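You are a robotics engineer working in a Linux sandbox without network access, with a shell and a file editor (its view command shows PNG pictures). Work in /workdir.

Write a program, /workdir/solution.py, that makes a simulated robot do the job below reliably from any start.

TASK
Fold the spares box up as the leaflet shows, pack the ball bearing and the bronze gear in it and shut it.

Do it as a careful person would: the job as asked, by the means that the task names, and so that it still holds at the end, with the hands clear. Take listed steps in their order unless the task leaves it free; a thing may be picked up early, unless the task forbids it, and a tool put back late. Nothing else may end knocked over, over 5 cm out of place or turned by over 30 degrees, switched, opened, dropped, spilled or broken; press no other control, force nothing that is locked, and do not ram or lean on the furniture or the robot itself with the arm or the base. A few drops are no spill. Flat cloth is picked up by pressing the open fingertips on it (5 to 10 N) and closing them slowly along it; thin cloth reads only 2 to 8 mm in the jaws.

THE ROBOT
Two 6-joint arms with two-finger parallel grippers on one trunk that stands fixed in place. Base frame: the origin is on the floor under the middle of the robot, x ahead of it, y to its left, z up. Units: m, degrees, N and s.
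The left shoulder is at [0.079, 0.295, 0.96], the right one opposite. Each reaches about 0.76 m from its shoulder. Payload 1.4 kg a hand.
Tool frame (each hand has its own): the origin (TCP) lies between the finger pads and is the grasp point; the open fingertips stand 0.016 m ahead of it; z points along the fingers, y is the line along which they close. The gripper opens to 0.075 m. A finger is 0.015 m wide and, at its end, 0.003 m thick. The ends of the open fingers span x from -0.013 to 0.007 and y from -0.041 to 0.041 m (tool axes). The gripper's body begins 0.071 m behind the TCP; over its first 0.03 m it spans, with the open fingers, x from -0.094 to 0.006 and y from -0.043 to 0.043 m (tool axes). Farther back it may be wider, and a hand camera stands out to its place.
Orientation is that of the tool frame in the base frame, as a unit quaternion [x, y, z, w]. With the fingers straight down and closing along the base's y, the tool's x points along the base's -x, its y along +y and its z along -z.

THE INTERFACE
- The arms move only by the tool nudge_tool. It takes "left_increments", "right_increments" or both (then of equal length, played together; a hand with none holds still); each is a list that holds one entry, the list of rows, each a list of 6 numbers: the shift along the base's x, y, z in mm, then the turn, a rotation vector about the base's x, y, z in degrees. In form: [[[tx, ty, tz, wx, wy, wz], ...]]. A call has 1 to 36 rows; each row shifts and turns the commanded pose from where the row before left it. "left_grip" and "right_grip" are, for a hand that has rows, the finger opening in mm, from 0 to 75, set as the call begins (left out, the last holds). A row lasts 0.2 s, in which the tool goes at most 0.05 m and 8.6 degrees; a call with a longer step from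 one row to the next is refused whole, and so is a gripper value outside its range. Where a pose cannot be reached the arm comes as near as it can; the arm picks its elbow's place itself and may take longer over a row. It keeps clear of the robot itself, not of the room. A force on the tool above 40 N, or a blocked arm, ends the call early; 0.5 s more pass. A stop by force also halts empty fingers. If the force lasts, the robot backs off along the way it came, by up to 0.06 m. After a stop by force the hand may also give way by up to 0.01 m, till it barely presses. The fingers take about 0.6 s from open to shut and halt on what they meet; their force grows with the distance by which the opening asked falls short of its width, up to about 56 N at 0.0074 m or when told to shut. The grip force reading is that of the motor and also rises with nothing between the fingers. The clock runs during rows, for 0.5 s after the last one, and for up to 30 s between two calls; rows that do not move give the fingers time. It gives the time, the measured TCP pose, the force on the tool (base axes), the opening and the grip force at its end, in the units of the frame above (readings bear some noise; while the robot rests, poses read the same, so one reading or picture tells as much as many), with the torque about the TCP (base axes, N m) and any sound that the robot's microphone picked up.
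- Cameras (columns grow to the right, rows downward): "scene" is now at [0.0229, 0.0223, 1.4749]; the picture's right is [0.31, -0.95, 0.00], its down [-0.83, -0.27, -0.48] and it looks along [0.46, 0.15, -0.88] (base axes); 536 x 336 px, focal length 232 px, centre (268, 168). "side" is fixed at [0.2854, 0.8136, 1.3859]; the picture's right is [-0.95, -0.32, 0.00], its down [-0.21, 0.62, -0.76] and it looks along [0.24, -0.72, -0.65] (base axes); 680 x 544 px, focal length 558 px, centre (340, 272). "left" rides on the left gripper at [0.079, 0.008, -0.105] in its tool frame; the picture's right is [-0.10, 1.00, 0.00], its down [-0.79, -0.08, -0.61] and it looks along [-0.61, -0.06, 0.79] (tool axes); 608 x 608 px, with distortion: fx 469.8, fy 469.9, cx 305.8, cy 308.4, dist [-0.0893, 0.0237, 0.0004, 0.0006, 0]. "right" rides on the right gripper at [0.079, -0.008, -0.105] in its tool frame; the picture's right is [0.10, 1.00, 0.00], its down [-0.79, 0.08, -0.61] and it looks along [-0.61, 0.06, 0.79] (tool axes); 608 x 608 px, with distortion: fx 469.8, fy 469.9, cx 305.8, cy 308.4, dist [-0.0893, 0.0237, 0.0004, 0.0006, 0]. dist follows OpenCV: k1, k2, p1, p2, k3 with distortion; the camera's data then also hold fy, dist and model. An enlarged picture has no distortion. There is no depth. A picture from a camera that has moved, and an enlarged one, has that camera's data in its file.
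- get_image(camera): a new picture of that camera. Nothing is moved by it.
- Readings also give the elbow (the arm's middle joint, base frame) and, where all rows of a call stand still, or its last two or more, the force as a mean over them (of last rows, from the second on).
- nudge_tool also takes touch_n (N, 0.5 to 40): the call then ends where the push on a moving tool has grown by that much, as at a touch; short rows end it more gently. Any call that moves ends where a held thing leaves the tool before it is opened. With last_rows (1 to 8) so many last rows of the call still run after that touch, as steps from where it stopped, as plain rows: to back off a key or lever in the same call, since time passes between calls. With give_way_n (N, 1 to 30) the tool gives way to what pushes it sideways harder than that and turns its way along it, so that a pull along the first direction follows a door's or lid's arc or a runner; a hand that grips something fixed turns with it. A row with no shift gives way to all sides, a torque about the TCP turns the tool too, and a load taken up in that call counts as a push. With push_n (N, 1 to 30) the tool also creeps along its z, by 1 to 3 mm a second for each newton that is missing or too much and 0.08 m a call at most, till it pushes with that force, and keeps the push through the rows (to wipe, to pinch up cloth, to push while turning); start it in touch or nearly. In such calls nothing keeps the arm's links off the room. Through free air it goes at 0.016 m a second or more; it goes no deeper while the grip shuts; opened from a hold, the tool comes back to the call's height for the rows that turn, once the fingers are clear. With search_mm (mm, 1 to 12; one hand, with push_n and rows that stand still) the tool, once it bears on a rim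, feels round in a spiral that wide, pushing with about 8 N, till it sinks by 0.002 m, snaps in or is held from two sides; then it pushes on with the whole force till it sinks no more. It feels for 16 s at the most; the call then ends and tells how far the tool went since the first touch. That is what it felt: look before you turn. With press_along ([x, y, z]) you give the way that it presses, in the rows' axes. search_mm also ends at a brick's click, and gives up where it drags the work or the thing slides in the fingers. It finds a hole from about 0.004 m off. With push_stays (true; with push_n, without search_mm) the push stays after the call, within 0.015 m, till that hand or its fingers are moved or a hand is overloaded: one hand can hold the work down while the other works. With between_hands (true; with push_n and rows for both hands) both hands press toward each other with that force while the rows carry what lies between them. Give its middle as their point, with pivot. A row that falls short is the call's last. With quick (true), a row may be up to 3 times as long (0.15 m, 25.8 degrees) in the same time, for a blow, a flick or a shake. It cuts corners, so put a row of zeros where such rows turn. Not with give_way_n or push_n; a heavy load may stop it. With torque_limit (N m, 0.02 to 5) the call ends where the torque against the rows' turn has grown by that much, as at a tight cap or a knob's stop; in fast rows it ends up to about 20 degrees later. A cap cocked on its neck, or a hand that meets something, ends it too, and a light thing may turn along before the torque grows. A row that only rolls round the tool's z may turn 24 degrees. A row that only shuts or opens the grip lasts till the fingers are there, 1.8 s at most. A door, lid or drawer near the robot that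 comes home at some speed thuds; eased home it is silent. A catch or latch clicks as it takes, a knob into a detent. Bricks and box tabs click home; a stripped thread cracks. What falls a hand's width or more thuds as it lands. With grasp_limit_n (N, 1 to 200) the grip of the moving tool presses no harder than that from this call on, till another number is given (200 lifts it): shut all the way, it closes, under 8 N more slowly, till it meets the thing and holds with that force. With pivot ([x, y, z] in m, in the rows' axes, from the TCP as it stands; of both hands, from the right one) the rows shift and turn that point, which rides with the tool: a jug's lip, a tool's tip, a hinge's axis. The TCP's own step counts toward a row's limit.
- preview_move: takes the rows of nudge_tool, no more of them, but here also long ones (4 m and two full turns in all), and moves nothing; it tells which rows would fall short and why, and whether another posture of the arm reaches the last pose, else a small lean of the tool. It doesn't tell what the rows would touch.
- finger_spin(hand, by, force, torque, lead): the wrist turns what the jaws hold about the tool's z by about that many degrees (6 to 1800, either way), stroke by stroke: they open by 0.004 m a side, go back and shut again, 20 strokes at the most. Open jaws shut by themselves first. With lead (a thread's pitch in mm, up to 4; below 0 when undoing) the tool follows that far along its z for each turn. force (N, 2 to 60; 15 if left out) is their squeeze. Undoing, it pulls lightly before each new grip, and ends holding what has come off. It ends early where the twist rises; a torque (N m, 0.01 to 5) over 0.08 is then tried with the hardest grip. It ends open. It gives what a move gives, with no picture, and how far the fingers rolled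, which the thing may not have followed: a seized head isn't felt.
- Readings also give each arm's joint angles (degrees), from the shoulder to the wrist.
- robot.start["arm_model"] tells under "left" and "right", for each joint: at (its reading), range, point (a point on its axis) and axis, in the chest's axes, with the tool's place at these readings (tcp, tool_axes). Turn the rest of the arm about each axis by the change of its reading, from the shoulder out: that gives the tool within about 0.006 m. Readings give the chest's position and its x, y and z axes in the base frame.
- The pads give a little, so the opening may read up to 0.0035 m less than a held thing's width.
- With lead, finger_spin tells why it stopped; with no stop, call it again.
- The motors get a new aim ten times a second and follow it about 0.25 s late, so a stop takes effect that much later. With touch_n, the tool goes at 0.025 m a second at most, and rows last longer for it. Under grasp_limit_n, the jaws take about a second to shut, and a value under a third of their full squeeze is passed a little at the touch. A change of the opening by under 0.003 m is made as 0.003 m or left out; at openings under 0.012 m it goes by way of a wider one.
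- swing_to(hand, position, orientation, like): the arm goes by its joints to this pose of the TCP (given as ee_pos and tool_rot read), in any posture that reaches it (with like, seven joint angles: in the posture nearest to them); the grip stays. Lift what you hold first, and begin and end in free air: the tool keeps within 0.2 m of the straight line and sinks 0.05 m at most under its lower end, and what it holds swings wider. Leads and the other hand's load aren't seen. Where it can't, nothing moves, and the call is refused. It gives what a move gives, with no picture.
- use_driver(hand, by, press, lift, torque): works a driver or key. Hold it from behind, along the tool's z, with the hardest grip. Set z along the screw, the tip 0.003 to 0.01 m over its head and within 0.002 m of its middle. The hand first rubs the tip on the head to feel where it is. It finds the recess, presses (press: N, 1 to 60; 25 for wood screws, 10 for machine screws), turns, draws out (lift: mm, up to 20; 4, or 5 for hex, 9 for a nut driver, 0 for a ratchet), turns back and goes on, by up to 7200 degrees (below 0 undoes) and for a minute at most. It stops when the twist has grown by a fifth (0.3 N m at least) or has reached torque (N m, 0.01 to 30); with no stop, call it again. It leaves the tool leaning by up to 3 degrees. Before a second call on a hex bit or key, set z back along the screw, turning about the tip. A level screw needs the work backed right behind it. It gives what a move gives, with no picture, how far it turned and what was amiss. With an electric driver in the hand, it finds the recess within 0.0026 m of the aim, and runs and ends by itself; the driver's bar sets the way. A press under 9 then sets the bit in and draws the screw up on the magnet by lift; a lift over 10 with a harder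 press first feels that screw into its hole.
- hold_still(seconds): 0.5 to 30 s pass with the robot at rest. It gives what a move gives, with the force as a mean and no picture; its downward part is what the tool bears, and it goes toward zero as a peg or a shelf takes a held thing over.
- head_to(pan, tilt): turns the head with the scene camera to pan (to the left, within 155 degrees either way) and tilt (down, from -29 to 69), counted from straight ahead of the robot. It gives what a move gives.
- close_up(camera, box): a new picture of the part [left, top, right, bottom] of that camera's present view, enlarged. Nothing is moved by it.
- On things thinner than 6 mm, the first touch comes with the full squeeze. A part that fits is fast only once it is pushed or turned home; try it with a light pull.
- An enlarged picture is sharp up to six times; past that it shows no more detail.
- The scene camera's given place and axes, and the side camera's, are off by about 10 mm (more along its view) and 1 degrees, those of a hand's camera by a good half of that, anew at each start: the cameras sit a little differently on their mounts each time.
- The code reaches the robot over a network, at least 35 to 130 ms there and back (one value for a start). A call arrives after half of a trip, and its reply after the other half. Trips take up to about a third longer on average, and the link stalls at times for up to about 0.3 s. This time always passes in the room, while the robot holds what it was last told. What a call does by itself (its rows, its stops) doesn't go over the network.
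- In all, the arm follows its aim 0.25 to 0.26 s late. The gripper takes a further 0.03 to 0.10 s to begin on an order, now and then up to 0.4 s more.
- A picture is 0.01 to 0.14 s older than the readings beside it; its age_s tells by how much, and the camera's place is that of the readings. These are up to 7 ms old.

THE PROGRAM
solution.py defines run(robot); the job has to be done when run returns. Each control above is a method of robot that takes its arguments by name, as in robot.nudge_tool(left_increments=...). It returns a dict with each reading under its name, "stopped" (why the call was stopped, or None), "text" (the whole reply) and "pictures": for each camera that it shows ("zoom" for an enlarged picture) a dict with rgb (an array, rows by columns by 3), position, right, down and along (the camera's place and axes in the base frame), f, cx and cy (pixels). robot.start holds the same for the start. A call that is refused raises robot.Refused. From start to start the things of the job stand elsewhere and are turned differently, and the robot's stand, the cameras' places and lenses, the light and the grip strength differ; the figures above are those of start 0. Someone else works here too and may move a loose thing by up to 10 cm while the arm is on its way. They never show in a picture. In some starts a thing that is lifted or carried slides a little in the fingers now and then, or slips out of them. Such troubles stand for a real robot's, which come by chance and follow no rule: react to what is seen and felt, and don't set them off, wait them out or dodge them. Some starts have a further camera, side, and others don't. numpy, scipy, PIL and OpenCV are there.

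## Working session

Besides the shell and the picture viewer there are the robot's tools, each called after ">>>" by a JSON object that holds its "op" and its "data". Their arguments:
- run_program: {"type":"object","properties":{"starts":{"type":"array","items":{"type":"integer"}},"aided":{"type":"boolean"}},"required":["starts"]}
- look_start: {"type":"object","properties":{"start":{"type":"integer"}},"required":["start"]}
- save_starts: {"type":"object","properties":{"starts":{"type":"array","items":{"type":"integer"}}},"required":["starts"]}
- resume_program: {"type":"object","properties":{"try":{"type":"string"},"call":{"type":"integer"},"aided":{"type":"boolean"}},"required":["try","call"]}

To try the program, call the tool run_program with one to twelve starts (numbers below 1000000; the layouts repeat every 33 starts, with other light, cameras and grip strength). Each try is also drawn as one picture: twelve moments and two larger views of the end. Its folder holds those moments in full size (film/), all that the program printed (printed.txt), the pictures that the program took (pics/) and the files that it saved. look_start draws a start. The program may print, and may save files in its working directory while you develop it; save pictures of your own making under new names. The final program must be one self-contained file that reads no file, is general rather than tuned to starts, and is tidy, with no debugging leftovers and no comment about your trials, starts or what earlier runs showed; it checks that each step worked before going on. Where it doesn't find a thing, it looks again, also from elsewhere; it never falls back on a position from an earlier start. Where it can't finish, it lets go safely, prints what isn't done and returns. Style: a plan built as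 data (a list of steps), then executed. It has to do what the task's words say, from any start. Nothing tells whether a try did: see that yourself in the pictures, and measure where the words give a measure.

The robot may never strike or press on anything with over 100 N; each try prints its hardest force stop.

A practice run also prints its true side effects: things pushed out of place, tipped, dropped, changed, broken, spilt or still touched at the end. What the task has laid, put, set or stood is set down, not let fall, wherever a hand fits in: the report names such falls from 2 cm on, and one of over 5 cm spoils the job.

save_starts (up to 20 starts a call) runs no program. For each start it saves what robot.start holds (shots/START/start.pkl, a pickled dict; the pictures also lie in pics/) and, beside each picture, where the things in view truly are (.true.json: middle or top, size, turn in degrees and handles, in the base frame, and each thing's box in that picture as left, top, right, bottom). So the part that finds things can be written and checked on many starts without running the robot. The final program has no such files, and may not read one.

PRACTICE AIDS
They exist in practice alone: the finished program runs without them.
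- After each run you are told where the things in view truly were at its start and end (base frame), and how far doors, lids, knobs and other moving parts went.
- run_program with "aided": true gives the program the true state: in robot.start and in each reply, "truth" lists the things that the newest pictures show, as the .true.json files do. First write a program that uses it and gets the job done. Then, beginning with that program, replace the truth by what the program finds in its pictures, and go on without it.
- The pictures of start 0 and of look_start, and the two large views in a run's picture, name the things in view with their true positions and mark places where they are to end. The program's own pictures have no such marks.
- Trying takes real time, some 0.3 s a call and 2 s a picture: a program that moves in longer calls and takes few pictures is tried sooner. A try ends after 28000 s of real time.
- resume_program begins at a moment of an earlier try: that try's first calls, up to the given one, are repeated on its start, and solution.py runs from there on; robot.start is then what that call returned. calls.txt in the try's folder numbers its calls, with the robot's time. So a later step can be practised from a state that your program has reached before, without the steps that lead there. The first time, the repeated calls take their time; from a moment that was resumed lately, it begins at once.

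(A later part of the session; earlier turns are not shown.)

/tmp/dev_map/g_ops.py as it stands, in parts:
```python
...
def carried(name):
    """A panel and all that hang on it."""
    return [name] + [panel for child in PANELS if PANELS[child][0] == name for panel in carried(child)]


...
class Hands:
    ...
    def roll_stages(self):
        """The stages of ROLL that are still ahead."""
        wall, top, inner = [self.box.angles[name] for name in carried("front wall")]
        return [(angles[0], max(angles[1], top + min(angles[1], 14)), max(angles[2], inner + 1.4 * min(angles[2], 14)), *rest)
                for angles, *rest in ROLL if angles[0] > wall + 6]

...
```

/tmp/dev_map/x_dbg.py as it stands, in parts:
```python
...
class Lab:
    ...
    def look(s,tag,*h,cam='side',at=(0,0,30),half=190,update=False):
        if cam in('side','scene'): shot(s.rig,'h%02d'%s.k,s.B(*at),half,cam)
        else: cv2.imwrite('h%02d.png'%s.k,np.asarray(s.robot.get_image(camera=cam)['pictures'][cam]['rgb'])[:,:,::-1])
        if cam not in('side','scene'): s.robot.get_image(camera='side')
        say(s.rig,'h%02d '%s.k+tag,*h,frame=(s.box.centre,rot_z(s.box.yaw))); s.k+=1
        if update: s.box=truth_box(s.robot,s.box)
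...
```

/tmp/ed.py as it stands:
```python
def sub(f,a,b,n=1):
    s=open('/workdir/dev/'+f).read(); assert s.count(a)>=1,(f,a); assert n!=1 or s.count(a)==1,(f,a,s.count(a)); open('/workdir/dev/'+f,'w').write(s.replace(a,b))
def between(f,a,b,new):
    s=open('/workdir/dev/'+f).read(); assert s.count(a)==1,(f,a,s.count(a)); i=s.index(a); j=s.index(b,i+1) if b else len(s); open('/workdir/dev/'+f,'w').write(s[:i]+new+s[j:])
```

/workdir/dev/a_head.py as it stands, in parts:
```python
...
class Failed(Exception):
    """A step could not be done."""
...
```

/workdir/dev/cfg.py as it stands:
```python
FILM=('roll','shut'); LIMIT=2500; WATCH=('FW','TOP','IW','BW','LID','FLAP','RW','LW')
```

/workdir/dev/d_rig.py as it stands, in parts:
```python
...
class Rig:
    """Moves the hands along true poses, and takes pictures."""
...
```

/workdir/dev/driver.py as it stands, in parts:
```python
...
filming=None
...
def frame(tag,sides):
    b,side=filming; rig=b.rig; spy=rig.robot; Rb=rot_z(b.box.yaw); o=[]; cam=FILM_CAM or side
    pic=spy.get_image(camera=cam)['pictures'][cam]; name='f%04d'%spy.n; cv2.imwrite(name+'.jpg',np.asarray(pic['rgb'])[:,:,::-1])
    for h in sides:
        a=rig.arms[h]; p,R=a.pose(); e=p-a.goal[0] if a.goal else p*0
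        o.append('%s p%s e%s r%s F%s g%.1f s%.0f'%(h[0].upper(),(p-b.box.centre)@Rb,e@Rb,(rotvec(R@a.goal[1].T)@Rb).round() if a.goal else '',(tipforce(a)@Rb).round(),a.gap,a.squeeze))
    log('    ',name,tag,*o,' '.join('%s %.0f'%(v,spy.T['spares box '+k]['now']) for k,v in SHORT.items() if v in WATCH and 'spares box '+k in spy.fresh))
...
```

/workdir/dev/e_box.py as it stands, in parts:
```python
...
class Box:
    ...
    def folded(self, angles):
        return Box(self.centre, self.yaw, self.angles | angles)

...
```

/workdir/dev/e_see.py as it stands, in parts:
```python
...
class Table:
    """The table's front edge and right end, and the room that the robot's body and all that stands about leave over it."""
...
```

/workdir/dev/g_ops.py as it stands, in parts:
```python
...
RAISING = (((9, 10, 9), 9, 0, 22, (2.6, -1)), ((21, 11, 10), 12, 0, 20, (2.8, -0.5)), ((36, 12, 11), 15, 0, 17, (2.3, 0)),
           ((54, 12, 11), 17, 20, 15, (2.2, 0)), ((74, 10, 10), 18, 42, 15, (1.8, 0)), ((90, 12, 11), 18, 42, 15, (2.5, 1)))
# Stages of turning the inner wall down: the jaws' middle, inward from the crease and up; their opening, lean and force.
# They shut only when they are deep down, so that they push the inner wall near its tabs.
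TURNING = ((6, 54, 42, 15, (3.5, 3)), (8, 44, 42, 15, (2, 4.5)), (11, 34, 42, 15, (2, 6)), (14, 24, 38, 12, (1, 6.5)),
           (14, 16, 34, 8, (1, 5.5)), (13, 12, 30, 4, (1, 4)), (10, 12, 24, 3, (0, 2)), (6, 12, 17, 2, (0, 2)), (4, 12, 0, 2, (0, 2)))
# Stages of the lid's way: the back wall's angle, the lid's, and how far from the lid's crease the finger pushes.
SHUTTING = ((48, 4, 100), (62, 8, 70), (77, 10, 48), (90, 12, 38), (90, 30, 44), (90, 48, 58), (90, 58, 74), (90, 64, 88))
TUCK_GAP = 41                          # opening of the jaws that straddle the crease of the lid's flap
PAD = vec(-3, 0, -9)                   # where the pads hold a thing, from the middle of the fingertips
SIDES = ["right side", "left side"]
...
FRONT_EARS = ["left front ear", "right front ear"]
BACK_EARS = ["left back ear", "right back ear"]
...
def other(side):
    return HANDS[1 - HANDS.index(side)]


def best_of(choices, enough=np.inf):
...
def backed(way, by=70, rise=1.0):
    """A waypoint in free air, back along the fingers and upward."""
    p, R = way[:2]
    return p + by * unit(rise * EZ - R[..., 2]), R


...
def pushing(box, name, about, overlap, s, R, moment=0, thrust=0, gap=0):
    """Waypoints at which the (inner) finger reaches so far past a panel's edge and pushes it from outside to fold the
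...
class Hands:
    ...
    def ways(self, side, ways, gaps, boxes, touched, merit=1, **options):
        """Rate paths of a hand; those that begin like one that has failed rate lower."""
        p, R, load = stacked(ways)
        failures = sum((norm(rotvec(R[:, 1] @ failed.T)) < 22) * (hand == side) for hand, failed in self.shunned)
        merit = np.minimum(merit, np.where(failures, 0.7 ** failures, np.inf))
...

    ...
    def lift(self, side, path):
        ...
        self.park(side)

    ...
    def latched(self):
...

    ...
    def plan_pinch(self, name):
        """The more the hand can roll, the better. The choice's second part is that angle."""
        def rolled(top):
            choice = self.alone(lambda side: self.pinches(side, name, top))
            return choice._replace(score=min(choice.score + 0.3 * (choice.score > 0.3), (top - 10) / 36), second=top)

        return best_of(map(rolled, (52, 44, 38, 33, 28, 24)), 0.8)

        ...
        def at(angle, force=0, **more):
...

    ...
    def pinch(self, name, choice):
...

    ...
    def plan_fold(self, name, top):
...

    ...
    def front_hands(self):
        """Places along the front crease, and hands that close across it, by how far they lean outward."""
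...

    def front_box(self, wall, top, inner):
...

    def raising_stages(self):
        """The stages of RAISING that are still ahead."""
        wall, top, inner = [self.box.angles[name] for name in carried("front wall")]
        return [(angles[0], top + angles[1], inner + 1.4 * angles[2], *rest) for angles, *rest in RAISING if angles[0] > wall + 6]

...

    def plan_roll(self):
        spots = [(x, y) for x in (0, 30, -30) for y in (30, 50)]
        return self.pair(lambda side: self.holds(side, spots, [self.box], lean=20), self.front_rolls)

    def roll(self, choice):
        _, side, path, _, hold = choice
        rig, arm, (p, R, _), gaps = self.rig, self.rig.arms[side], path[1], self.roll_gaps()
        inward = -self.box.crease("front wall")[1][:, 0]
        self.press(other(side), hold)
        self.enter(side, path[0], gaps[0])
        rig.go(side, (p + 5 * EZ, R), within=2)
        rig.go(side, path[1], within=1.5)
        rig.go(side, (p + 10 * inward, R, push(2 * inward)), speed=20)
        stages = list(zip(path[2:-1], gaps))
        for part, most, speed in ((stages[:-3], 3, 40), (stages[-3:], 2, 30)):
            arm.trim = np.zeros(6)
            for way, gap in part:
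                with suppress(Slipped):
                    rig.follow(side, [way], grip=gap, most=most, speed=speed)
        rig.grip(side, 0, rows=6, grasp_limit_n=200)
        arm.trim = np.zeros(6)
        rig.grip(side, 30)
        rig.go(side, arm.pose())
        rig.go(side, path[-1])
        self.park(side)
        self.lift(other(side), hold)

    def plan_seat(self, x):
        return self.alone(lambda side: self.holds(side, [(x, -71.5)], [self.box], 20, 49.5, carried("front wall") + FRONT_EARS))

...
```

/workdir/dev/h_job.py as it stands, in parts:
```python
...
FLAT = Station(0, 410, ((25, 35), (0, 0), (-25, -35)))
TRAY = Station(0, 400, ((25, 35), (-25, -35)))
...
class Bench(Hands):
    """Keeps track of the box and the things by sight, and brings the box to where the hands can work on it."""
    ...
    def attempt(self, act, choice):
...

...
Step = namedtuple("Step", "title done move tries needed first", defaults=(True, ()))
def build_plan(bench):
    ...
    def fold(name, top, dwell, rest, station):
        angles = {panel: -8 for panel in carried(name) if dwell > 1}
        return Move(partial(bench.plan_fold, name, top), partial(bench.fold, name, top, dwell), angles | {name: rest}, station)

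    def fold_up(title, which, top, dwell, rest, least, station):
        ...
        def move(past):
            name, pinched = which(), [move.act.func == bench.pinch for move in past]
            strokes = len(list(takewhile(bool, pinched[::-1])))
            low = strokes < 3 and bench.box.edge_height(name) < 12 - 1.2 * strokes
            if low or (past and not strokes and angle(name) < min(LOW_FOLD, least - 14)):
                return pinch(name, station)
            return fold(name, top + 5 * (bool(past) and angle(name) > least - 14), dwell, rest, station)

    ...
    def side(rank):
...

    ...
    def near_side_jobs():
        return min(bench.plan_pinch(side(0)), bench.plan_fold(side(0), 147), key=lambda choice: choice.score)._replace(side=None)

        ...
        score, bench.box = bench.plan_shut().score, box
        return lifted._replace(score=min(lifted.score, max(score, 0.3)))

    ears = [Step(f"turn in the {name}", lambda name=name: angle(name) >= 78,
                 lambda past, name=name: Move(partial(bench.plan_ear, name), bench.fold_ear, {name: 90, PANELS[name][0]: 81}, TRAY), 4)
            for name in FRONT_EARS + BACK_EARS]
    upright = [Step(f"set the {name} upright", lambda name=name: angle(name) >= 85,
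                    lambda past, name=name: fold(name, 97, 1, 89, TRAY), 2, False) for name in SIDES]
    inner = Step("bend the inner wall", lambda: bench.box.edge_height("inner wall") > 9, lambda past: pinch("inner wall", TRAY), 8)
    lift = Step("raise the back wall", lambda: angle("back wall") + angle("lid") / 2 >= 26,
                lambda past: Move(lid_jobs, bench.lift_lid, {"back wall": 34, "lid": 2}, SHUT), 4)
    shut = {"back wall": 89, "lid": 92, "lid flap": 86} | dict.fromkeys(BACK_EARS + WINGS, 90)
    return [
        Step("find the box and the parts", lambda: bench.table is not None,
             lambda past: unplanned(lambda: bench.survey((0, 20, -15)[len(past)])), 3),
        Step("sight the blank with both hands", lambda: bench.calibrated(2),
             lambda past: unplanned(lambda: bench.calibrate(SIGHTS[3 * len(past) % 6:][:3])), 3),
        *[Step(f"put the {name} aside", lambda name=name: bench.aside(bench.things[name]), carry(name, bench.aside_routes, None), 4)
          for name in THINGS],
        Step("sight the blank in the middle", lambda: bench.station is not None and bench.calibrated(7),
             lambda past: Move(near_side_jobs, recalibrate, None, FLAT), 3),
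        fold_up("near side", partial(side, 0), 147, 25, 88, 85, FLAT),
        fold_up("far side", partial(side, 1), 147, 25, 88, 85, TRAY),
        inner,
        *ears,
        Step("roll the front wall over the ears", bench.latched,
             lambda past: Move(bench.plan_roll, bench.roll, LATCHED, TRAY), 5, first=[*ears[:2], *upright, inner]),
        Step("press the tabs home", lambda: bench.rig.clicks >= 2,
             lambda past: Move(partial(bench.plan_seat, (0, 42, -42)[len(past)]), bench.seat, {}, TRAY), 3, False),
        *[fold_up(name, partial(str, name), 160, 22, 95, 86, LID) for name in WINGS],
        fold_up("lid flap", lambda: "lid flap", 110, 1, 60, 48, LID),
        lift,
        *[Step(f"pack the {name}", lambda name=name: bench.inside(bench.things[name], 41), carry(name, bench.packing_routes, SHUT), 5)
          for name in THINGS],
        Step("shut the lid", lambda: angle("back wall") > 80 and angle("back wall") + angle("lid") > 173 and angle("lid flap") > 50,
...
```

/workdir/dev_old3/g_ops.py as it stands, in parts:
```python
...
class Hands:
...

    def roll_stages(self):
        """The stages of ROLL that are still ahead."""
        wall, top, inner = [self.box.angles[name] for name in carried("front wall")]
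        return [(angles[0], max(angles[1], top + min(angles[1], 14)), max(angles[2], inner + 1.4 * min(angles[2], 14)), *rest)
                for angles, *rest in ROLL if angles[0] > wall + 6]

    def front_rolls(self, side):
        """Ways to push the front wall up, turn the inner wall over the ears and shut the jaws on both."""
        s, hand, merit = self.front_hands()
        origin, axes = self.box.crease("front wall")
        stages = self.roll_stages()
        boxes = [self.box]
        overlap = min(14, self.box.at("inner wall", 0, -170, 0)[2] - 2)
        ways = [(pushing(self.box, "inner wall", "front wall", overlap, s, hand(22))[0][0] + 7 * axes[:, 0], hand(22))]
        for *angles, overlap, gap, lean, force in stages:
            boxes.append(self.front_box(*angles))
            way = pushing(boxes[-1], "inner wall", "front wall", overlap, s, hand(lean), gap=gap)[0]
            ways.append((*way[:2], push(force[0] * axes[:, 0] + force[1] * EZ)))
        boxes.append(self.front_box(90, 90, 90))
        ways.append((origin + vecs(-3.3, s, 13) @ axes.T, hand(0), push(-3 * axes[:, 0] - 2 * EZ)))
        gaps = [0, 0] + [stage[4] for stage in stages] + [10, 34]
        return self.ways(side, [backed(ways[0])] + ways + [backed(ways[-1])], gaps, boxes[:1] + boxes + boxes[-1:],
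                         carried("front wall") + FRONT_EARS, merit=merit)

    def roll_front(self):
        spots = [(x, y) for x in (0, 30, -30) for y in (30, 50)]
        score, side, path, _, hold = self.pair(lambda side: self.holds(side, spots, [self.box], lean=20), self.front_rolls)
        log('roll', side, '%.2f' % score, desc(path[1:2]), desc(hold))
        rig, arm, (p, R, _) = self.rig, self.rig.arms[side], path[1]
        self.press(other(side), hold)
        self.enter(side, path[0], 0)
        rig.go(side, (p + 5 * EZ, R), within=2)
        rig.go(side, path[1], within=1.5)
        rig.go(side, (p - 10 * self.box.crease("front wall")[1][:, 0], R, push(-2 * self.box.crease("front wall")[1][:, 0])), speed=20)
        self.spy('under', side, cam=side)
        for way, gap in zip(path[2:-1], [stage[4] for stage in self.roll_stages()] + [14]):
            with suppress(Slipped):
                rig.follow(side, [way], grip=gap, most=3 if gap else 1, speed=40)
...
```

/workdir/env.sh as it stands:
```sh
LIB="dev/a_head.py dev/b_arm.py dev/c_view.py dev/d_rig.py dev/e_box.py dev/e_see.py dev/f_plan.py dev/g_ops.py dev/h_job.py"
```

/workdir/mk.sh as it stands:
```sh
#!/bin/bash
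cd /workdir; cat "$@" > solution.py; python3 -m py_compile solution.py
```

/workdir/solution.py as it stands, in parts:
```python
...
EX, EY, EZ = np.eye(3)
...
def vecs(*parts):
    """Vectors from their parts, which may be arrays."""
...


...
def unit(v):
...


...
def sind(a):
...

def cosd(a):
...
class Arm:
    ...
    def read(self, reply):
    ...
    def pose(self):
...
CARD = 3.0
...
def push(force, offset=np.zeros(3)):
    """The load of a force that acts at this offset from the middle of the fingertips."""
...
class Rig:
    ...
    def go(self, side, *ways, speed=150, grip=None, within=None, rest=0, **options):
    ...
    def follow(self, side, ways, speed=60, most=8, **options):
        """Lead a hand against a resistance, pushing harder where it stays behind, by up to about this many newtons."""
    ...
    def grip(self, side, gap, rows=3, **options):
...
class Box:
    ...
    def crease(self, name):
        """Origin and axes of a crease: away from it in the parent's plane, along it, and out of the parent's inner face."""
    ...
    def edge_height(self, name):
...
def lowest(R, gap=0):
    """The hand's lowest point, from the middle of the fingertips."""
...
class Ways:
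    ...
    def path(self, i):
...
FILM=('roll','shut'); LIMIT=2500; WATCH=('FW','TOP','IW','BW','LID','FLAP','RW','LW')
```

```bash
cd /workdir; cat ed.py; cp -r dev dev_old5; cat > /tmp/e1.py <<'EOF'
exec(open('/workdir/ed.py').read())
sub('g_ops.py','''           ((54, 12, 11), 17, 20, 15, (2.2, 0)), ((74, 10, 10), 18, 42, 15, (1.8, 0)), ((90, 12, 11), 18, 42, 15, (2.5, 1)))
# Stages of turning the inner wall down: the jaws' middle, inward from the crease and up; their opening, lean and force.
# They shut only when they are deep down, so that they push the inner wall near its tabs.
TURNING = ((6, 54, 42, 15, (3.5, 3)), (8, 44, 42, 15, (2, 4.5)), (11, 34, 42, 15, (2, 6)), (14, 24, 38, 12, (1, 6.5)),
''','''           ((54, 12, 11), 18, 20, 15, (2.2, 0)), ((74, 10, 10), 20, 42, 15, (1.8, 0)), ((90, 12, 11), 21, 42, 15, (2.5, 1)))
# Stages of turning the inner wall down: the jaws' middle, inward from the crease and up; their opening, lean and force.
# The inner finger wipes toward the edge, which bends the top first. The jaws shut only when they are down near the tabs.
TURNING = ((9, 54, 42, 15, (4.5, 3)), (13, 44, 42, 15, (3.5, 4.5)), (14.5, 34, 42, 15, (2.5, 6)), (14.5, 24, 38, 12, (1, 6.5)),
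''')
between('g_ops.py','    def raising_stages(self):','    def plan_roll(self):','''    def roll_stages(self):
        """The stages of RAISING and TURNING that are still ahead. A wall that has sprung back curled is pushed upright
        by the outer finger instead."""
        wall, top, inner = [self.box.angles[name] for name in carried("front wall")]
        if wall > 30 and top + inner > 100:
            righting = [(38 - 45 * cosd(angle), 3 + 45 * sind(angle), 75, 22, (force, 0))
                        for angle, force in zip(np.linspace(wall, 90, 3), (0.5, 2.5, 4))]
            return [], [*righting, (27, 46, 58, 20, (4, 0)), (18, 41, 42, 15, (3, 2)), *TURNING[2:]]
        return [((angles[0], top + angles[1], inner + 1.4 * angles[2]), *rest) for angles, *rest in RAISING if angles[0] > wall + 6], TURNING

    def roll_gaps(self):
        return [stage[2] for stages in self.roll_stages() for stage in stages]

    def front_rolls(self, side):
        """Ways to push the front wall up, turn the inner wall over the ears, shut the jaws on both and press on their top."""
        s, hand, merit = self.front_hands()
        origin, axes = self.box.crease("front wall")
        (raising, turning), gaps, boxes, ways = self.roll_stages(), self.roll_gaps(), [], []
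        for angles, overlap, gap, lean, (inward, downward) in raising:
            boxes.append(self.front_box(*angles))
            way = pushing(boxes[-1], "inner wall", "front wall", overlap, s, hand(lean), gap=gap)[0]
            ways.append((*way[:2], push(-inward * axes[:, 0] - downward * EZ)))
        for far, high, _, lean, (inward, downward) in turning:
            boxes.append(self.front_box(90, 65, np.interp(high, (32, 54), (110, 15))))
            ways.append((origin + vecs(-far, s, high - CARD / 2) @ axes.T, hand(lean), push(-inward * axes[:, 0] - downward * EZ)))
        p, R = ways[0][:2]
        if raising:
            overlap = min(14, self.box.at("inner wall", 0, -170, 0)[2] - 2)
            p = pushing(self.box, "inner wall", "front wall", overlap, s, R, gap=gaps[0])[0][0]
        first = p + 7 * unit(axes[:, 0] + (len(raising) and gaps[0] > 0) * EZ), R
        p, R = ways[-1][:2]
        corner = lowest(R)
        top = p - (p + corner)[:, 2:] * EZ + WALL_HEIGHT * EZ, R, push(-20 * EZ, corner)
        return self.ways(side, [backed(first), first] + ways + [top, backed(top, 40)], gaps[:1] * 2 + gaps + [0, 0],
                         [self.box] * 2 + boxes + boxes[-1:] * 2, carried("front wall") + FRONT_EARS, merit=merit)

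''')
between('g_ops.py','        stages = list(zip(path[2:-1], gaps))','    def plan_seat(self, x):','''        stages = list(zip(path[2:-2], gaps))
        for part, most, speed in ((stages[:-3], 3, 40), (stages[-3:], 2, 30)):
            arm.trim = np.zeros(6)
            for way, gap in part:
                with suppress(Slipped):
                    rig.follow(side, [way], grip=gap, most=most, speed=speed)
        with suppress(Slipped):
            rig.grip(side, 0, rows=2, grasp_limit_n=200)
        (p, R), clamped, arm.trim = arm.pose(), 6 < arm.gap < 12, np.zeros(6)
        with suppress(Slipped):
            rig.go(side, (p, R), grip=max(30, arm.gap + 14))
        top, R, load = path[-2]
        top = top + ((p - top) @ inward + 2.5) * inward
        rig.go(side, (top + 9 * EZ - 2.5 * inward, R), speed=90)
        if clamped:
            rig.go(side, (top + 5 * EZ, R), grip=0, within=1.3)
            rig.go(side, (top, R), (top, R, load), speed=25, rest=2)
        self.lift(side, path)
        self.lift(other(side), hold)

''')
sub('g_ops.py','TUCK_GAP = 41 ','WALL_HEIGHT = 49.5\nTUCK_GAP = 41 ')
sub('g_ops.py','[self.box], 20, 49.5, carried','[self.box], 20, WALL_HEIGHT, carried')
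sub('g_ops.py','''        return best_of(map(rolled, (52, 44, 38, 33, 28, 24)), 0.8)''','''        return best_of(map(rolled, (52, 44, 38, 33, 28, 24)[2 * (name == "inner wall"):]), 0.77)''')
sub('h_job.py','''        angles = {panel: -8 for panel in carried(name) if dwell > 1}
''','''        angles = {panel: angle(panel) - 15 for panel in carried(name) if dwell > 1}
''')
sub('h_job.py','top + 5 * (bool(past)','top + 3 * (bool(past)')
sub('h_job.py','''    inner = Step("bend the inner wall", lambda: bench.box.edge_height("inner wall") > 9, lambda past: pinch("inner wall", TRAY), 8)
''','''    inner = [Step("bend the inner wall", lambda least=least: bench.box.edge_height("inner wall") > least,
                  lambda past: pinch("inner wall", TRAY), 8) for least in (7, 3.5)]
''')
sub('h_job.py','''        inner,
''','''        inner[0],
''')
sub('h_job.py','*upright, inner])','*upright, inner[1]])')
sub('h_job.py','''partial(side, 0), 147, 25, 88, 85, FLAT)''','''partial(side, 0), 150, 25, 88, 84, FLAT)''')
sub('h_job.py','''partial(side, 1), 147, 25, 88, 85, TRAY)''','''partial(side, 1), 154, 25, 88, 85, TRAY)''')
sub('h_job.py','bench.plan_fold(side(0), 147)','bench.plan_fold(side(0), 150)')
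EOF
python3 /tmp/e1.py; . ./env.sh; ./mk.sh $LIB dev/x_dbg.py dev/driver.py dev/cfg.py; cat fake.py; cat runs/087_start2/solution.py | tail -12
```

```text
def sub(f,a,b,n=1):
    s=open('/workdir/dev/'+f).read(); assert s.count(a)>=1,(f,a); assert n!=1 or s.count(a)==1,(f,a,s.count(a)); open('/workdir/dev/'+f,'w').write(s.replace(a,b))
def between(f,a,b,new):
    s=open('/workdir/dev/'+f).read(); assert s.count(a)==1,(f,a,s.count(a)); i=s.index(a); j=s.index(b,i+1) if b else len(s); open('/workdir/dev/'+f,'w').write(s[:i]+new+s[j:])
"""planning-only dry run: python3 fake.py start..."""
import os,sys; os.environ['OMP_NUM_THREADS']='1'; os.environ['OPENBLAS_NUM_THREADS']='1'
exec(open('/workdir/off.py').read())
import json
def log(*a): print(*a,flush=True)
class Fake:
    n=0; clock=0; T={}
    Refused=KeyError
    def __init__(s,n): s.start=pickle.load(open(f'/workdir/shots/{n}/start.pkl','rb'))
def send(s,commands,grips=None,**o):
    for side,g in (grips or {}).items(): s.arms[side].opening=g; s.arms[side].gap=g if g else 53 if s.holding else 0; s.arms[side].squeeze=10
    for side,c in commands.items(): a=s.arms[side]; a.command=c[-1]; a.q=a.wanted.copy()
    s.robot.n+=1; s.robot.clock+=0.5+0.2*len(c)
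Rig.send=send; Rig.holding=False; Rig.settle=lambda *a,**k:None; Rig.hand_view=lambda *a:None
def wait(s,t): s.robot.clock+=t
Rig.wait=wait
def survey(s,pan):
    import glob
    T=[t for f in glob.glob(f'/workdir/shots/{N}/pics/*.true.json') for t in (lambda j: j if isinstance(j,list) else j['things'])(json.load(open(f)))]
    c,yaw=truth_flat(T); s.box=Box(c,yaw); T={t['name']:t for t in T}
    s.things={n:to_world(T[n]['centre'])*[1,1,0] for n in THINGS if n in T}
    for n in THINGS: s.things.setdefault(n,vec(400+100*len(s.things),-380,0))
    v=View(s.rig.robot.start['pictures']['scene']); s.table=Table.__new__(Table)
    tp=[t for k,t in T.items() if 'table' in k or 'bench' in k]
    s.table.front=FRONT.get(N,280); s.table.end=-480; cells=Table.LOW+10*np.stack(np.indices((100,140,50)),-1); x,y,z=np.moveaxis(cells,-1,0)
    filled=(x<175)&(z<145)|(x>800)|(y<-480)
    s.table.distances=10*(ndimage.distance_transform_edt(~filled)-0.5); s.park()
    log('START',N,s.box.centre,'%.0f'%yaw,s.things)
FRONT={}
Bench.survey=survey
def look(s,e): s.box=e
Bench.look=look; Bench.find_things=lambda s:None; Bench.locate_head=lambda s:True
def calibrate(s,poses):
    for a in s.rig.arms.values(): a.sightings+=[0]*len(poses); a.tips_seen=(1,)
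Bench.calibrate=calibrate; Bench.sees=lambda s,name,*a: s.things[name]
_take=Bench.take
def take(s,name,sees,c):
    s.rig.holding=True; _take(s,name,sees,c); s.rig.holding=False; p,R,_=c.path[-2]; s.things[name]=(p+R@PAD)*[1,1,0]
Bench.take=take
_slide=Bench.slide
def slide(s,c): _slide(s,c)
def look(s,e):
    for n,p in s.things.items():
        if s.inside(p,70): s.things[n]=e.centre+rot_z(e.yaw-s.box.yaw)@(p-s.box.centre)
    s.box=e
Bench.look=look
_roll=Bench.roll
def roll(s,c): _roll(s,c); s.rig.clicks=2
Bench.roll=roll
def fn_name(f):
    a=''
    while hasattr(f,'func'): a=' '.join(SHORT.get(x,str(x)) for x in f.args if isinstance(x,(str,int,float))); f=f.func
    return f.__name__+' '+a
_att=Bench.attempt
def attempt(s,act,*a):
    c=a[-1]
    if c.side and fn_name(act)[:3]!='act': print('%s:%.2f%s'%(fn_name(act).strip().replace(' ','_')[:12],c.score,c.side[0].upper()),end=' ',flush=True)
    _att(s,act,*a)
Bench.attempt=attempt
_bp=Bench.best_place
def best_place(s,st,plan):
    t=time.time(); r=_bp(s,st,plan); print('\n [place %.2f (%.0f %.0f %.0f) %.0fs]'%(r[0],*r[1].centre[:2],r[1].yaw,time.time()-t),end=' '); return r
Bench.best_place=best_place
def dry(n):
    global N,B; N=n; t=time.time(); B=Bench(Rig(Fake(N)))
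    for step in build_plan(B):
        if not execute(B,step) and step.needed: print('\nNOT DONE',step.title,B.box.centre,B.box.yaw,B.things); break
    print('\nsim %.0f s, calls %d, cpu %.0f'%(B.rig.robot.clock,B.rig.robot.n,time.time()-t))
if __name__=='__main__':
    for n in sys.argv[1:]: dry(int(n))
        arm.trim=np.zeros(6)
        step(24,10,12,0); step(17,6,12,0); step(0,4,12,0); rig.grip(side,0,rows=6)
        self.lift(other(side), hold)
        if arm.gap>12:
            step(30,13,12,0,4); step(30,16,13,-14,4); step(23,12,13,-14,5); step(0,9,13,-14,6); step(0,6,13,-7,6); step(0,3.3,13,0,4); step(0,3.3,13,4,2)
        arm.trim = np.zeros(6)
        rig.grip(side, 30)
        rig.go(side, arm.pose())
        rig.go(side, path[-1])
        self.park(side)
Hands.roll=roll
Bench.prepared=lambda s,plan,st: plan()
```

```bash
cd /workdir; cat > dev/cfg.py <<'EOF'
RESUME='083_start2/k0570'; PATCH=(664,'roll the front wall over the ears'); FILM=('roll',); QUIT=lambda b: True
Bench.prepared=lambda s,plan,st: plan()
Bench.bent=set(SIDES+FRONT_EARS+BACK_EARS+carried('front wall')); Bench.shunned=[]; Table.end=-480; WATCH=('FW','TOP','IW')
_go=Rig.go
def go(s,side,*a,**k):
    try: _go(s,side,*a,**k)
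    finally:
        if filming and traceback.extract_stack()[-2].name in('roll','lift') and s.robot.n>700: frame('go',[filming[1]])
Rig.go=go
EOF
. ./env.sh; ./mk.sh $LIB dev/x_dbg.py dev/driver.py dev/cfg.py
```

```text
(no output)
```

>>> {"op": "resume_program", "data": {"try": "083_start2", "call": 664, "aided": true}}

```text
start 2: the program ran to its end; ended at 1730 s after 76 calls; force stops 0; side effects: none; picture: runs/090_start2/film.png
truly, at the start (base frame, m): spares box middle [0.451, 0.113, 0.741], turned 157.0 degrees; ball bearing middle [0.448, -0.307, 0.749], turned -127.0 degrees; spares box inside top [0.451, 0.111, 0.743], turned 157.0 degrees; bronze gear middle [0.318, -0.186, 0.748], turned -140.0 degrees; priming bung middle [0.28, 0.605, 0.756], turned -90.0 degrees; black thumb nut middle [0.345, 0.573, 0.747], turned -90.0 degrees; pump vane middle [0.415, 0.568, 0.758], turned 0.0 degrees; black thumb nut middle [0.345, 0.635, 0.747], turned -90.0 degrees; pump vane middle [0.415, 0.61, 0.758], turned 0.0 degrees; spares box right front ear middle [0.399, 0.245, 0.741], turned to 0.0 degrees (shut 90.0, open 0.0); pump vane middle [0.49, 0.568, 0.758], turned 0.0 degrees; pump vane middle [0.415, 0.652, 0.758], turned 0.0 degrees; spares box lid flap middle [0.343, -0.148, 0.742], turned to -0.4 degrees (shut 90.0, open 0.0); pump vane middle [0.49, 0.652, 0.758], turned 0.0 degrees; spares box inner wall middle [0.509, 0.252, 0.741], turned to 0.0 degrees (shut 90.0, open 0.0); spares box right side middle [0.36, 0.151, 0.741], turned to -0.0 degrees (shut 90.0, open 0.0)
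truly, at the end (base frame, m): spares box middle [0.394, 0.018, 0.741], turned 172.0 degrees; ball bearing middle [0.334, -0.431, 0.749], turned -127.0 degrees; spares box inside top [0.394, 0.016, 0.743], turned 172.0 degrees; bronze gear middle [0.419, -0.392, 0.748], turned -141.0 degrees; spares box lid flap middle [0.356, -0.262, 0.742], turned to 0.0 degrees (shut 90.0, open 0.0); spares box right lid wing middle [0.279, -0.164, 0.742], turned to 0.0 degrees (shut 90.0, open 0.0); spares box lid middle [0.368, -0.174, 0.742], turned to -0.1 degrees (shut 90.0, open 0.0); spares box left lid wing middle [0.456, -0.189, 0.742], turned to 0.2 degrees (shut 90.0, open 0.0); spares box wall top middle [0.405, 0.091, 0.787], turned to 90.5 degrees (shut 90.0, open 0.0); black thumb nut middle [0.345, 0.573, 0.747], turned -90.0 degrees; spares box front wall middle [0.405, 0.094, 0.764], turned to 89.4 degrees (shut 90.0, open 0.0); spares box inner wall middle [0.404, 0.087, 0.764], turned to 88.6 degrees (shut 90.0, open 0.0); priming bung middle [0.28, 0.605, 0.756], turned -90.0 degrees; pump vane middle [0.415, 0.568, 0.758], turned 0.0 degrees; spares box back wall middle [0.381, -0.081, 0.742], turned to 0.1 degrees (shut 90.0, open 0.0); spares box right back ear middle [0.335, -0.045, 0.763], turned to 95.8 degrees (shut 90.0, open 0.0)
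truly, parts that move: spares box right front ear turns from 90 (shut) to 0 (open) degrees: 0 at the start, 0 to 100.7 on the way, 89.6 at the end; spares box lid flap turns from 90 (shut) to 0 (open) degrees: -0.4 at the start, -0.4 to 0 on the way, 0 at the end; spares box inner wall turns from 90 (shut) to 0 (open) degrees: 0 at the start, 0 to 104.7 on the way, 88.6 at the end; spares box right side turns from 90 (shut) to 0 (open) degrees: -0 at the start, -0 to 91.9 on the way, 91.7 at the end; spares box right lid wing turns from 90 (shut) to 0 (open) degrees: 0 at the start, 0 to 0 on the way, 0 at the end; spares box lid turns from 90 (shut) to 0 (open) degrees: -0.1 at the start, -0.1 to -0.1 on the way, -0.1 at the end; spares box left lid wing turns from 90 (shut) to 0 (open) degrees: 0.2 at the start, 0.2 to 0.2 on the way, 0.2 at the end; spares box wall top turns from 90 (shut) to 0 (open) degrees: 0.2 at the start, -0.1 to 91.3 on the way, 90.5 at the end
```

```bash
cd /workdir; cut -c1-170 runs/$(ls runs | tail -1)/log.txt
```

```text
wall 15:18:37
 667 1641 w   3 == roll the front wall over the ears
 667 1641 w   4   > roll  0.60 L hd -11 lean 19 az  43 | hd 106 lean 24 az -90
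     f0679 s L p[   5.7 -180.7    8.6] e[-0.  -1.3 -0.4] r[-0.  0. -0.] F[ 1.  3. -5.] g0.0 s40 FW 0 TOP 0 IW 19
     f0685 s L p[   5.6 -180.1    4.5] e[-0.2 -0.7  0.5] r[-0.  0.  0.] F[ 0.  4. -7.] g0.0 s40 FW 0 TOP 0 IW 19
     f0688 f L p[   5.1 -156.2   33.3] e[-1.2  5.4  1.1] r[ 1. -0.  0.] F[-0.  2.  3.] g0.0 s40 FW 10 TOP 6 IW 29
     f0690 f L p[   5.1 -146.1   47.5] e[-2.5  4.3  0.9] r[ 1.  0. -0.] F[0. 1. 1.] g0.0 s40 FW 18 TOP 8 IW 34
     f0692 f L p[   5.5 -135.2   58.6] e[-4.2 -3.3 -2. ] r[-0.  1. -0.] F[1. 1. 1.] g0.0 s40 FW 27 TOP 9 IW 36
     f0694 f L p[   5.4 -120.2   71.2] e[-5.8 -2.9  4.1] r[-0.  1.  0.] F[ 1.  2. -0.] g19.8 s0 FW 45 TOP 11 IW 40
     f0696 f L p[  10.  -107.9   70.8] e[ 3.4 -2.7  1.6] r[-0. -1.  0.] F[ 2.  3. -3.] g41.7 s0 FW 67 TOP 9 IW 37
     f0698 f L p[ 10.2 -84.9  63.9] e[ 4.5 -1.1 -2.9] r[-0. -1. -0.] F[ 0.  5. -4.] g41.5 s0 FW 91 TOP 9 IW 32
     f0700 f L p[  5.4 -55.3  54.5] e[ 5.4 12.2  0.5] r[ 2. -1.  0.] F[-0.  4. -5.] g41.8 s0 FW 91 TOP 39 IW 44
     f0702 f L p[  5.2 -56.4  46.7] e[5.2 7.1 2.7] r[ 1. -1.  0.] F[  1.   3. -11.] g42.3 s3 FW 91 TOP 42 IW 51
     f0704 f L p[ -1.6 -59.2  23.2] e[ -1.6   2.8 -10.8] r[ 0.  1. -0.] F[ 1.  0. -9.] g41.9 s1 FW 86 TOP 75 IW 54
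     f0706 f L p[ -2.3 -65.1  18.1] e[-2.3 -3.1 -5.9] r[-1.  1. -0.] F[-0. -2. -5.] g38.1 s0 FW 87 TOP 83 IW 58
     f0708 f L p[ -1.8 -63.9  16. ] e[-1.8 -1.4  0. ] r[-0.  0. -0.] F[ 1. -1. -5.] g34.3 s0 FW 88 TOP 87 IW 59
     f0710 f L p[ -1.8 -63.2  15.5] e[-1.8  0.3  3.5] r[0. 0. 0.] F[ 1. -2. -3.] g30.4 s1 FW 88 TOP 88 IW 61
     f0712 f L p[ -0.9 -65.6  12.7] e[-0.9  0.9  0.7] r[-0.  0.  0.] F[ 0. -1. -2.] g25.3 s1 FW 88 TOP 91 IW 68
   ## STOPPED stopped in row 4 (left hand): the held thing left the tool; the commanded pose is now the measured one
     f0715 f L p[ -1.5 -71.6  10.9] e[0. 0. 0.] r F[ 0. -0. -1.] g16.6 s0 FW 90 TOP 75 IW 104
     f0717 f L p[ -2.1 -72.4  10.9] e[-2.1  0.1 -1.1] r[-0.  0.  1.] F[-0.  0. -2.] g8.7 s52 FW 90 TOP 76 IW 105
     f0719 g L p[ -2.  -72.4  10.9] e[-2.   0.1 -1.1] r[-0.  0.  1.] F[-0.  0. -2.] g8.7 s52 FW 90 TOP 76 IW 105
     f0721 go L p[ -2.6 -72.3   9.6] e[-0.6  0.1 -1.3] r[-0.  0.  0.] F[-1. -1.  2.] g29.7 s0 FW 90 TOP 76 IW 103
     f0723 go L p[ -0.6 -72.3  58.9] e[-0.6  0.  -0.7] r[-0. -0.  0.] F[-1. -0.  5.] g29.7 s0 FW 90 TOP 76 IW 103
     f0727 s L p[  0.8 -69.5  55. ] e[ 0.8  0.3 -0.6] r[-0. -0.  0.] F[-0.  1. -1.] g0.0 s40 FW 90 TOP 77 IW 102
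     f0728 go L p[  0.8 -69.5  55. ] e[ 0.8  0.3 -0.6] r[-0. -0.  0.] F[-0.  1. -1.] g0.0 s40 FW 90 TOP 77 IW 102
   ## heard: click, click
     f0730 go L p[ -0.2 -69.9  46.9] e[-0.2  0.  -3.7] r[-0. -0.  0.] F[  1.  -1. -24.] g0.0 s40 FW 89 TOP 90 IW 89
     f0732 go L p[ -3.2 -71.9  89.8] e[ 1.   1.3 -0.7] r[ 0. -0.  0.] F[-2. -2.  7.] g0.0 s40 FW 89 TOP 90 IW 89
     f0736 go L p[ 159.7 -288.8  191.3] e[-1.4 -0.6  1.3] r[-0.  0.  0.] F[-0. -1. -1.] g0.0 s40 FW 89 TOP 90 IW 89
 739 1728 w 169    box (410 22 172) d(15.9 3.8 -0.1) RBE 98/96 LBE 98/97? ag 0.65 1.9s
 739 1728 w 169 == fold the right lid wing
 739 1728 w 169   > pinch RW 1.17 R hd  81 lean 22 az -19 52
QUIT
 740 1728 w 171 box [394, 18, 1] 172.0 RS 92? LS 89? RBE 96 LBE 97? RFE 90 LFE 90? FW 89 TOP 90 IW 89
wall 15:21:29
```

```bash
cd /workdir; cat > /tmp/e1.py <<'EOF'
exec(open('/workdir/ed.py').read())
sub('g_ops.py','((9, 54, 42, 15, (4.5, 3)), (13, 44, 42, 15, (3.5, 4.5)), (14.5, 34, 42, 15, (2.5, 6)), (14.5, 24, 38, 12, (1, 6.5)),','((8, 52, 42, 15, (3.4, 3.5)), (13, 42, 42, 15, (2.5, 4.5)), (14.5, 33, 42, 15, (2, 5.5)), (14.5, 24, 38, 12, (1, 6)),')
EOF
python3 /tmp/e1.py; cat > dev/cfg.py <<'EOF'
RESUME='083_start2/k0570'; PATCH=(664,'roll the front wall over the ears'); FILM=('roll',); QUIT=lambda b: b.latched()
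Bench.prepared=lambda s,plan,st: plan()
Bench.bent=set(SIDES+FRONT_EARS+BACK_EARS+carried('front wall')); Bench.shunned=[]; Table.end=-480; WATCH=('FW','TOP','IW')
_follow=Rig.follow; ABORT=[1]
def follow(s,side,*a,**k):
    if k.get('grip')==24 and ABORT: ABORT.pop(); s.go(side,s.arms[side].pose(),grip=60); raise Failed('abort on purpose')
    _follow(s,side,*a,**k)
Rig.follow=follow
_ex=execute; PRE=[1]
def execute(bench,step):
    if PRE:
        PRE.pop()
        for _ in range(2):
            c=bench.plan_pinch('inner wall'); bench.attempt(partial(bench.pinch,'inner wall'),c); bench.look(bench.box.folded({'inner wall':bench.box.angles['inner wall']+8,'wall top':1,'front wall':1}))
            if bench.rig.robot.T['spares box inner wall']['now']>26: break
    return _ex(bench,step)
EOF
. ./env.sh; ./mk.sh $LIB dev/x_dbg.py dev/driver.py dev/cfg.py
```

```text
(no output)
```

>>> {"op": "resume_program", "data": {"try": "083_start2", "call": 664, "aided": true}}

```text
start 2: the program ran to its end; ended at 2046 s after 286 calls; force stops 0; side effects: none; picture: runs/091_start2/film.png
truly, at the start (base frame, m): spares box middle [0.451, 0.113, 0.741], turned 157.0 degrees; ball bearing middle [0.448, -0.307, 0.749], turned -127.0 degrees; spares box inside top [0.451, 0.111, 0.743], turned 157.0 degrees; bronze gear middle [0.318, -0.186, 0.748], turned -140.0 degrees; priming bung middle [0.28, 0.605, 0.756], turned -90.0 degrees; black thumb nut middle [0.345, 0.573, 0.747], turned -90.0 degrees; pump vane middle [0.415, 0.568, 0.758], turned 0.0 degrees; black thumb nut middle [0.345, 0.635, 0.747], turned -90.0 degrees; pump vane middle [0.415, 0.61, 0.758], turned 0.0 degrees; spares box right front ear middle [0.399, 0.245, 0.741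], turned to 0.0 degrees (shut 90.0, open 0.0); pump vane middle [0.49, 0.568, 0.758], turned 0.0 degrees; pump vane middle [0.415, 0.652, 0.758], turned 0.0 degrees; spares box lid flap middle [0.343, -0.148, 0.742], turned to -0.4 degrees (shut 90.0, open 0.0); pump vane middle [0.49, 0.652, 0.758], turned 0.0 degrees; spares box inner wall middle [0.509, 0.252, 0.741], turned to 0.0 degrees (shut 90.0, open 0.0); spares box right side middle [0.36, 0.151, 0.741], turned to -0.0 degrees (shut 90.0, open 0.0)
truly, at the end (base frame, m): spares box middle [0.394, 0.015, 0.741], turned 172.0 degrees; ball bearing middle [0.334, -0.431, 0.749], turned -127.0 degrees; spares box inside top [0.394, 0.013, 0.743], turned 172.0 degrees; bronze gear middle [0.419, -0.392, 0.748], turned -141.0 degrees; spares box lid flap middle [0.356, -0.265, 0.742], turned to 0.0 degrees (shut 90.0, open 0.0); spares box right lid wing middle [0.279, -0.167, 0.742], turned to 0.0 degrees (shut 90.0, open 0.0); spares box lid middle [0.368, -0.176, 0.742], turned to -0.1 degrees (shut 90.0, open 0.0); spares box inner wall middle [0.41, 0.13, 0.777], turned to 89.8 degrees (shut 90.0, open 0.0); spares box left lid wing middle [0.456, -0.192, 0.742], turned to 0.1 degrees (shut 90.0, open 0.0); spares box wall top middle [0.411, 0.137, 0.756], turned to 9.0 degrees (shut 90.0, open 0.0); spares box right front ear middle [0.357, 0.092, 0.764], turned to 94.7 degrees (shut 90.0, open 0.0); black thumb nut middle [0.345, 0.573, 0.747], turned -90.0 degrees; spares box front wall middle [0.408, 0.112, 0.748], turned to 16.7 degrees (shut 90.0, open 0.0); priming bung middle [0.28, 0.605, 0.756], turned -90.0 degrees; spares box back wall middle [0.381, -0.083, 0.742], turned to 0.1 degrees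 (shut 90.0, open 0.0); spares box right back ear middle [0.334, -0.048, 0.764], turned to 95.4 degrees (shut 90.0, open 0.0)
truly, parts that move: spares box right front ear turns from 90 (shut) to 0 (open) degrees: 0 at the start, 0 to 102.8 on the way, 94.7 at the end; spares box lid flap turns from 90 (shut) to 0 (open) degrees: -0.4 at the start, -0.4 to 0 on the way, 0 at the end; spares box inner wall turns from 90 (shut) to 0 (open) degrees: 0 at the start, 0 to 154.3 on the way, 89.8 at the end; spares box right side turns from 90 (shut) to 0 (open) degrees: -0 at the start, -0 to 92.1 on the way, 90.9 at the end; spares box right lid wing turns from 90 (shut) to 0 (open) degrees: 0 at the start, 0 to 0 on the way, 0 at the end; spares box lid turns from 90 (shut) to 0 (open) degrees: -0.1 at the start, -0.2 to 0 on the way, -0.1 at the end; spares box left lid wing turns from 90 (shut) to 0 (open) degrees: 0.2 at the start, 0.1 to 0.2 on the way, 0.1 at the end; spares box wall top turns from 90 (shut) to 0 (open) degrees: 0.2 at the start, -0.9 to 26.4 on the way, 9 at the end
Trouble: abort on purpose
```

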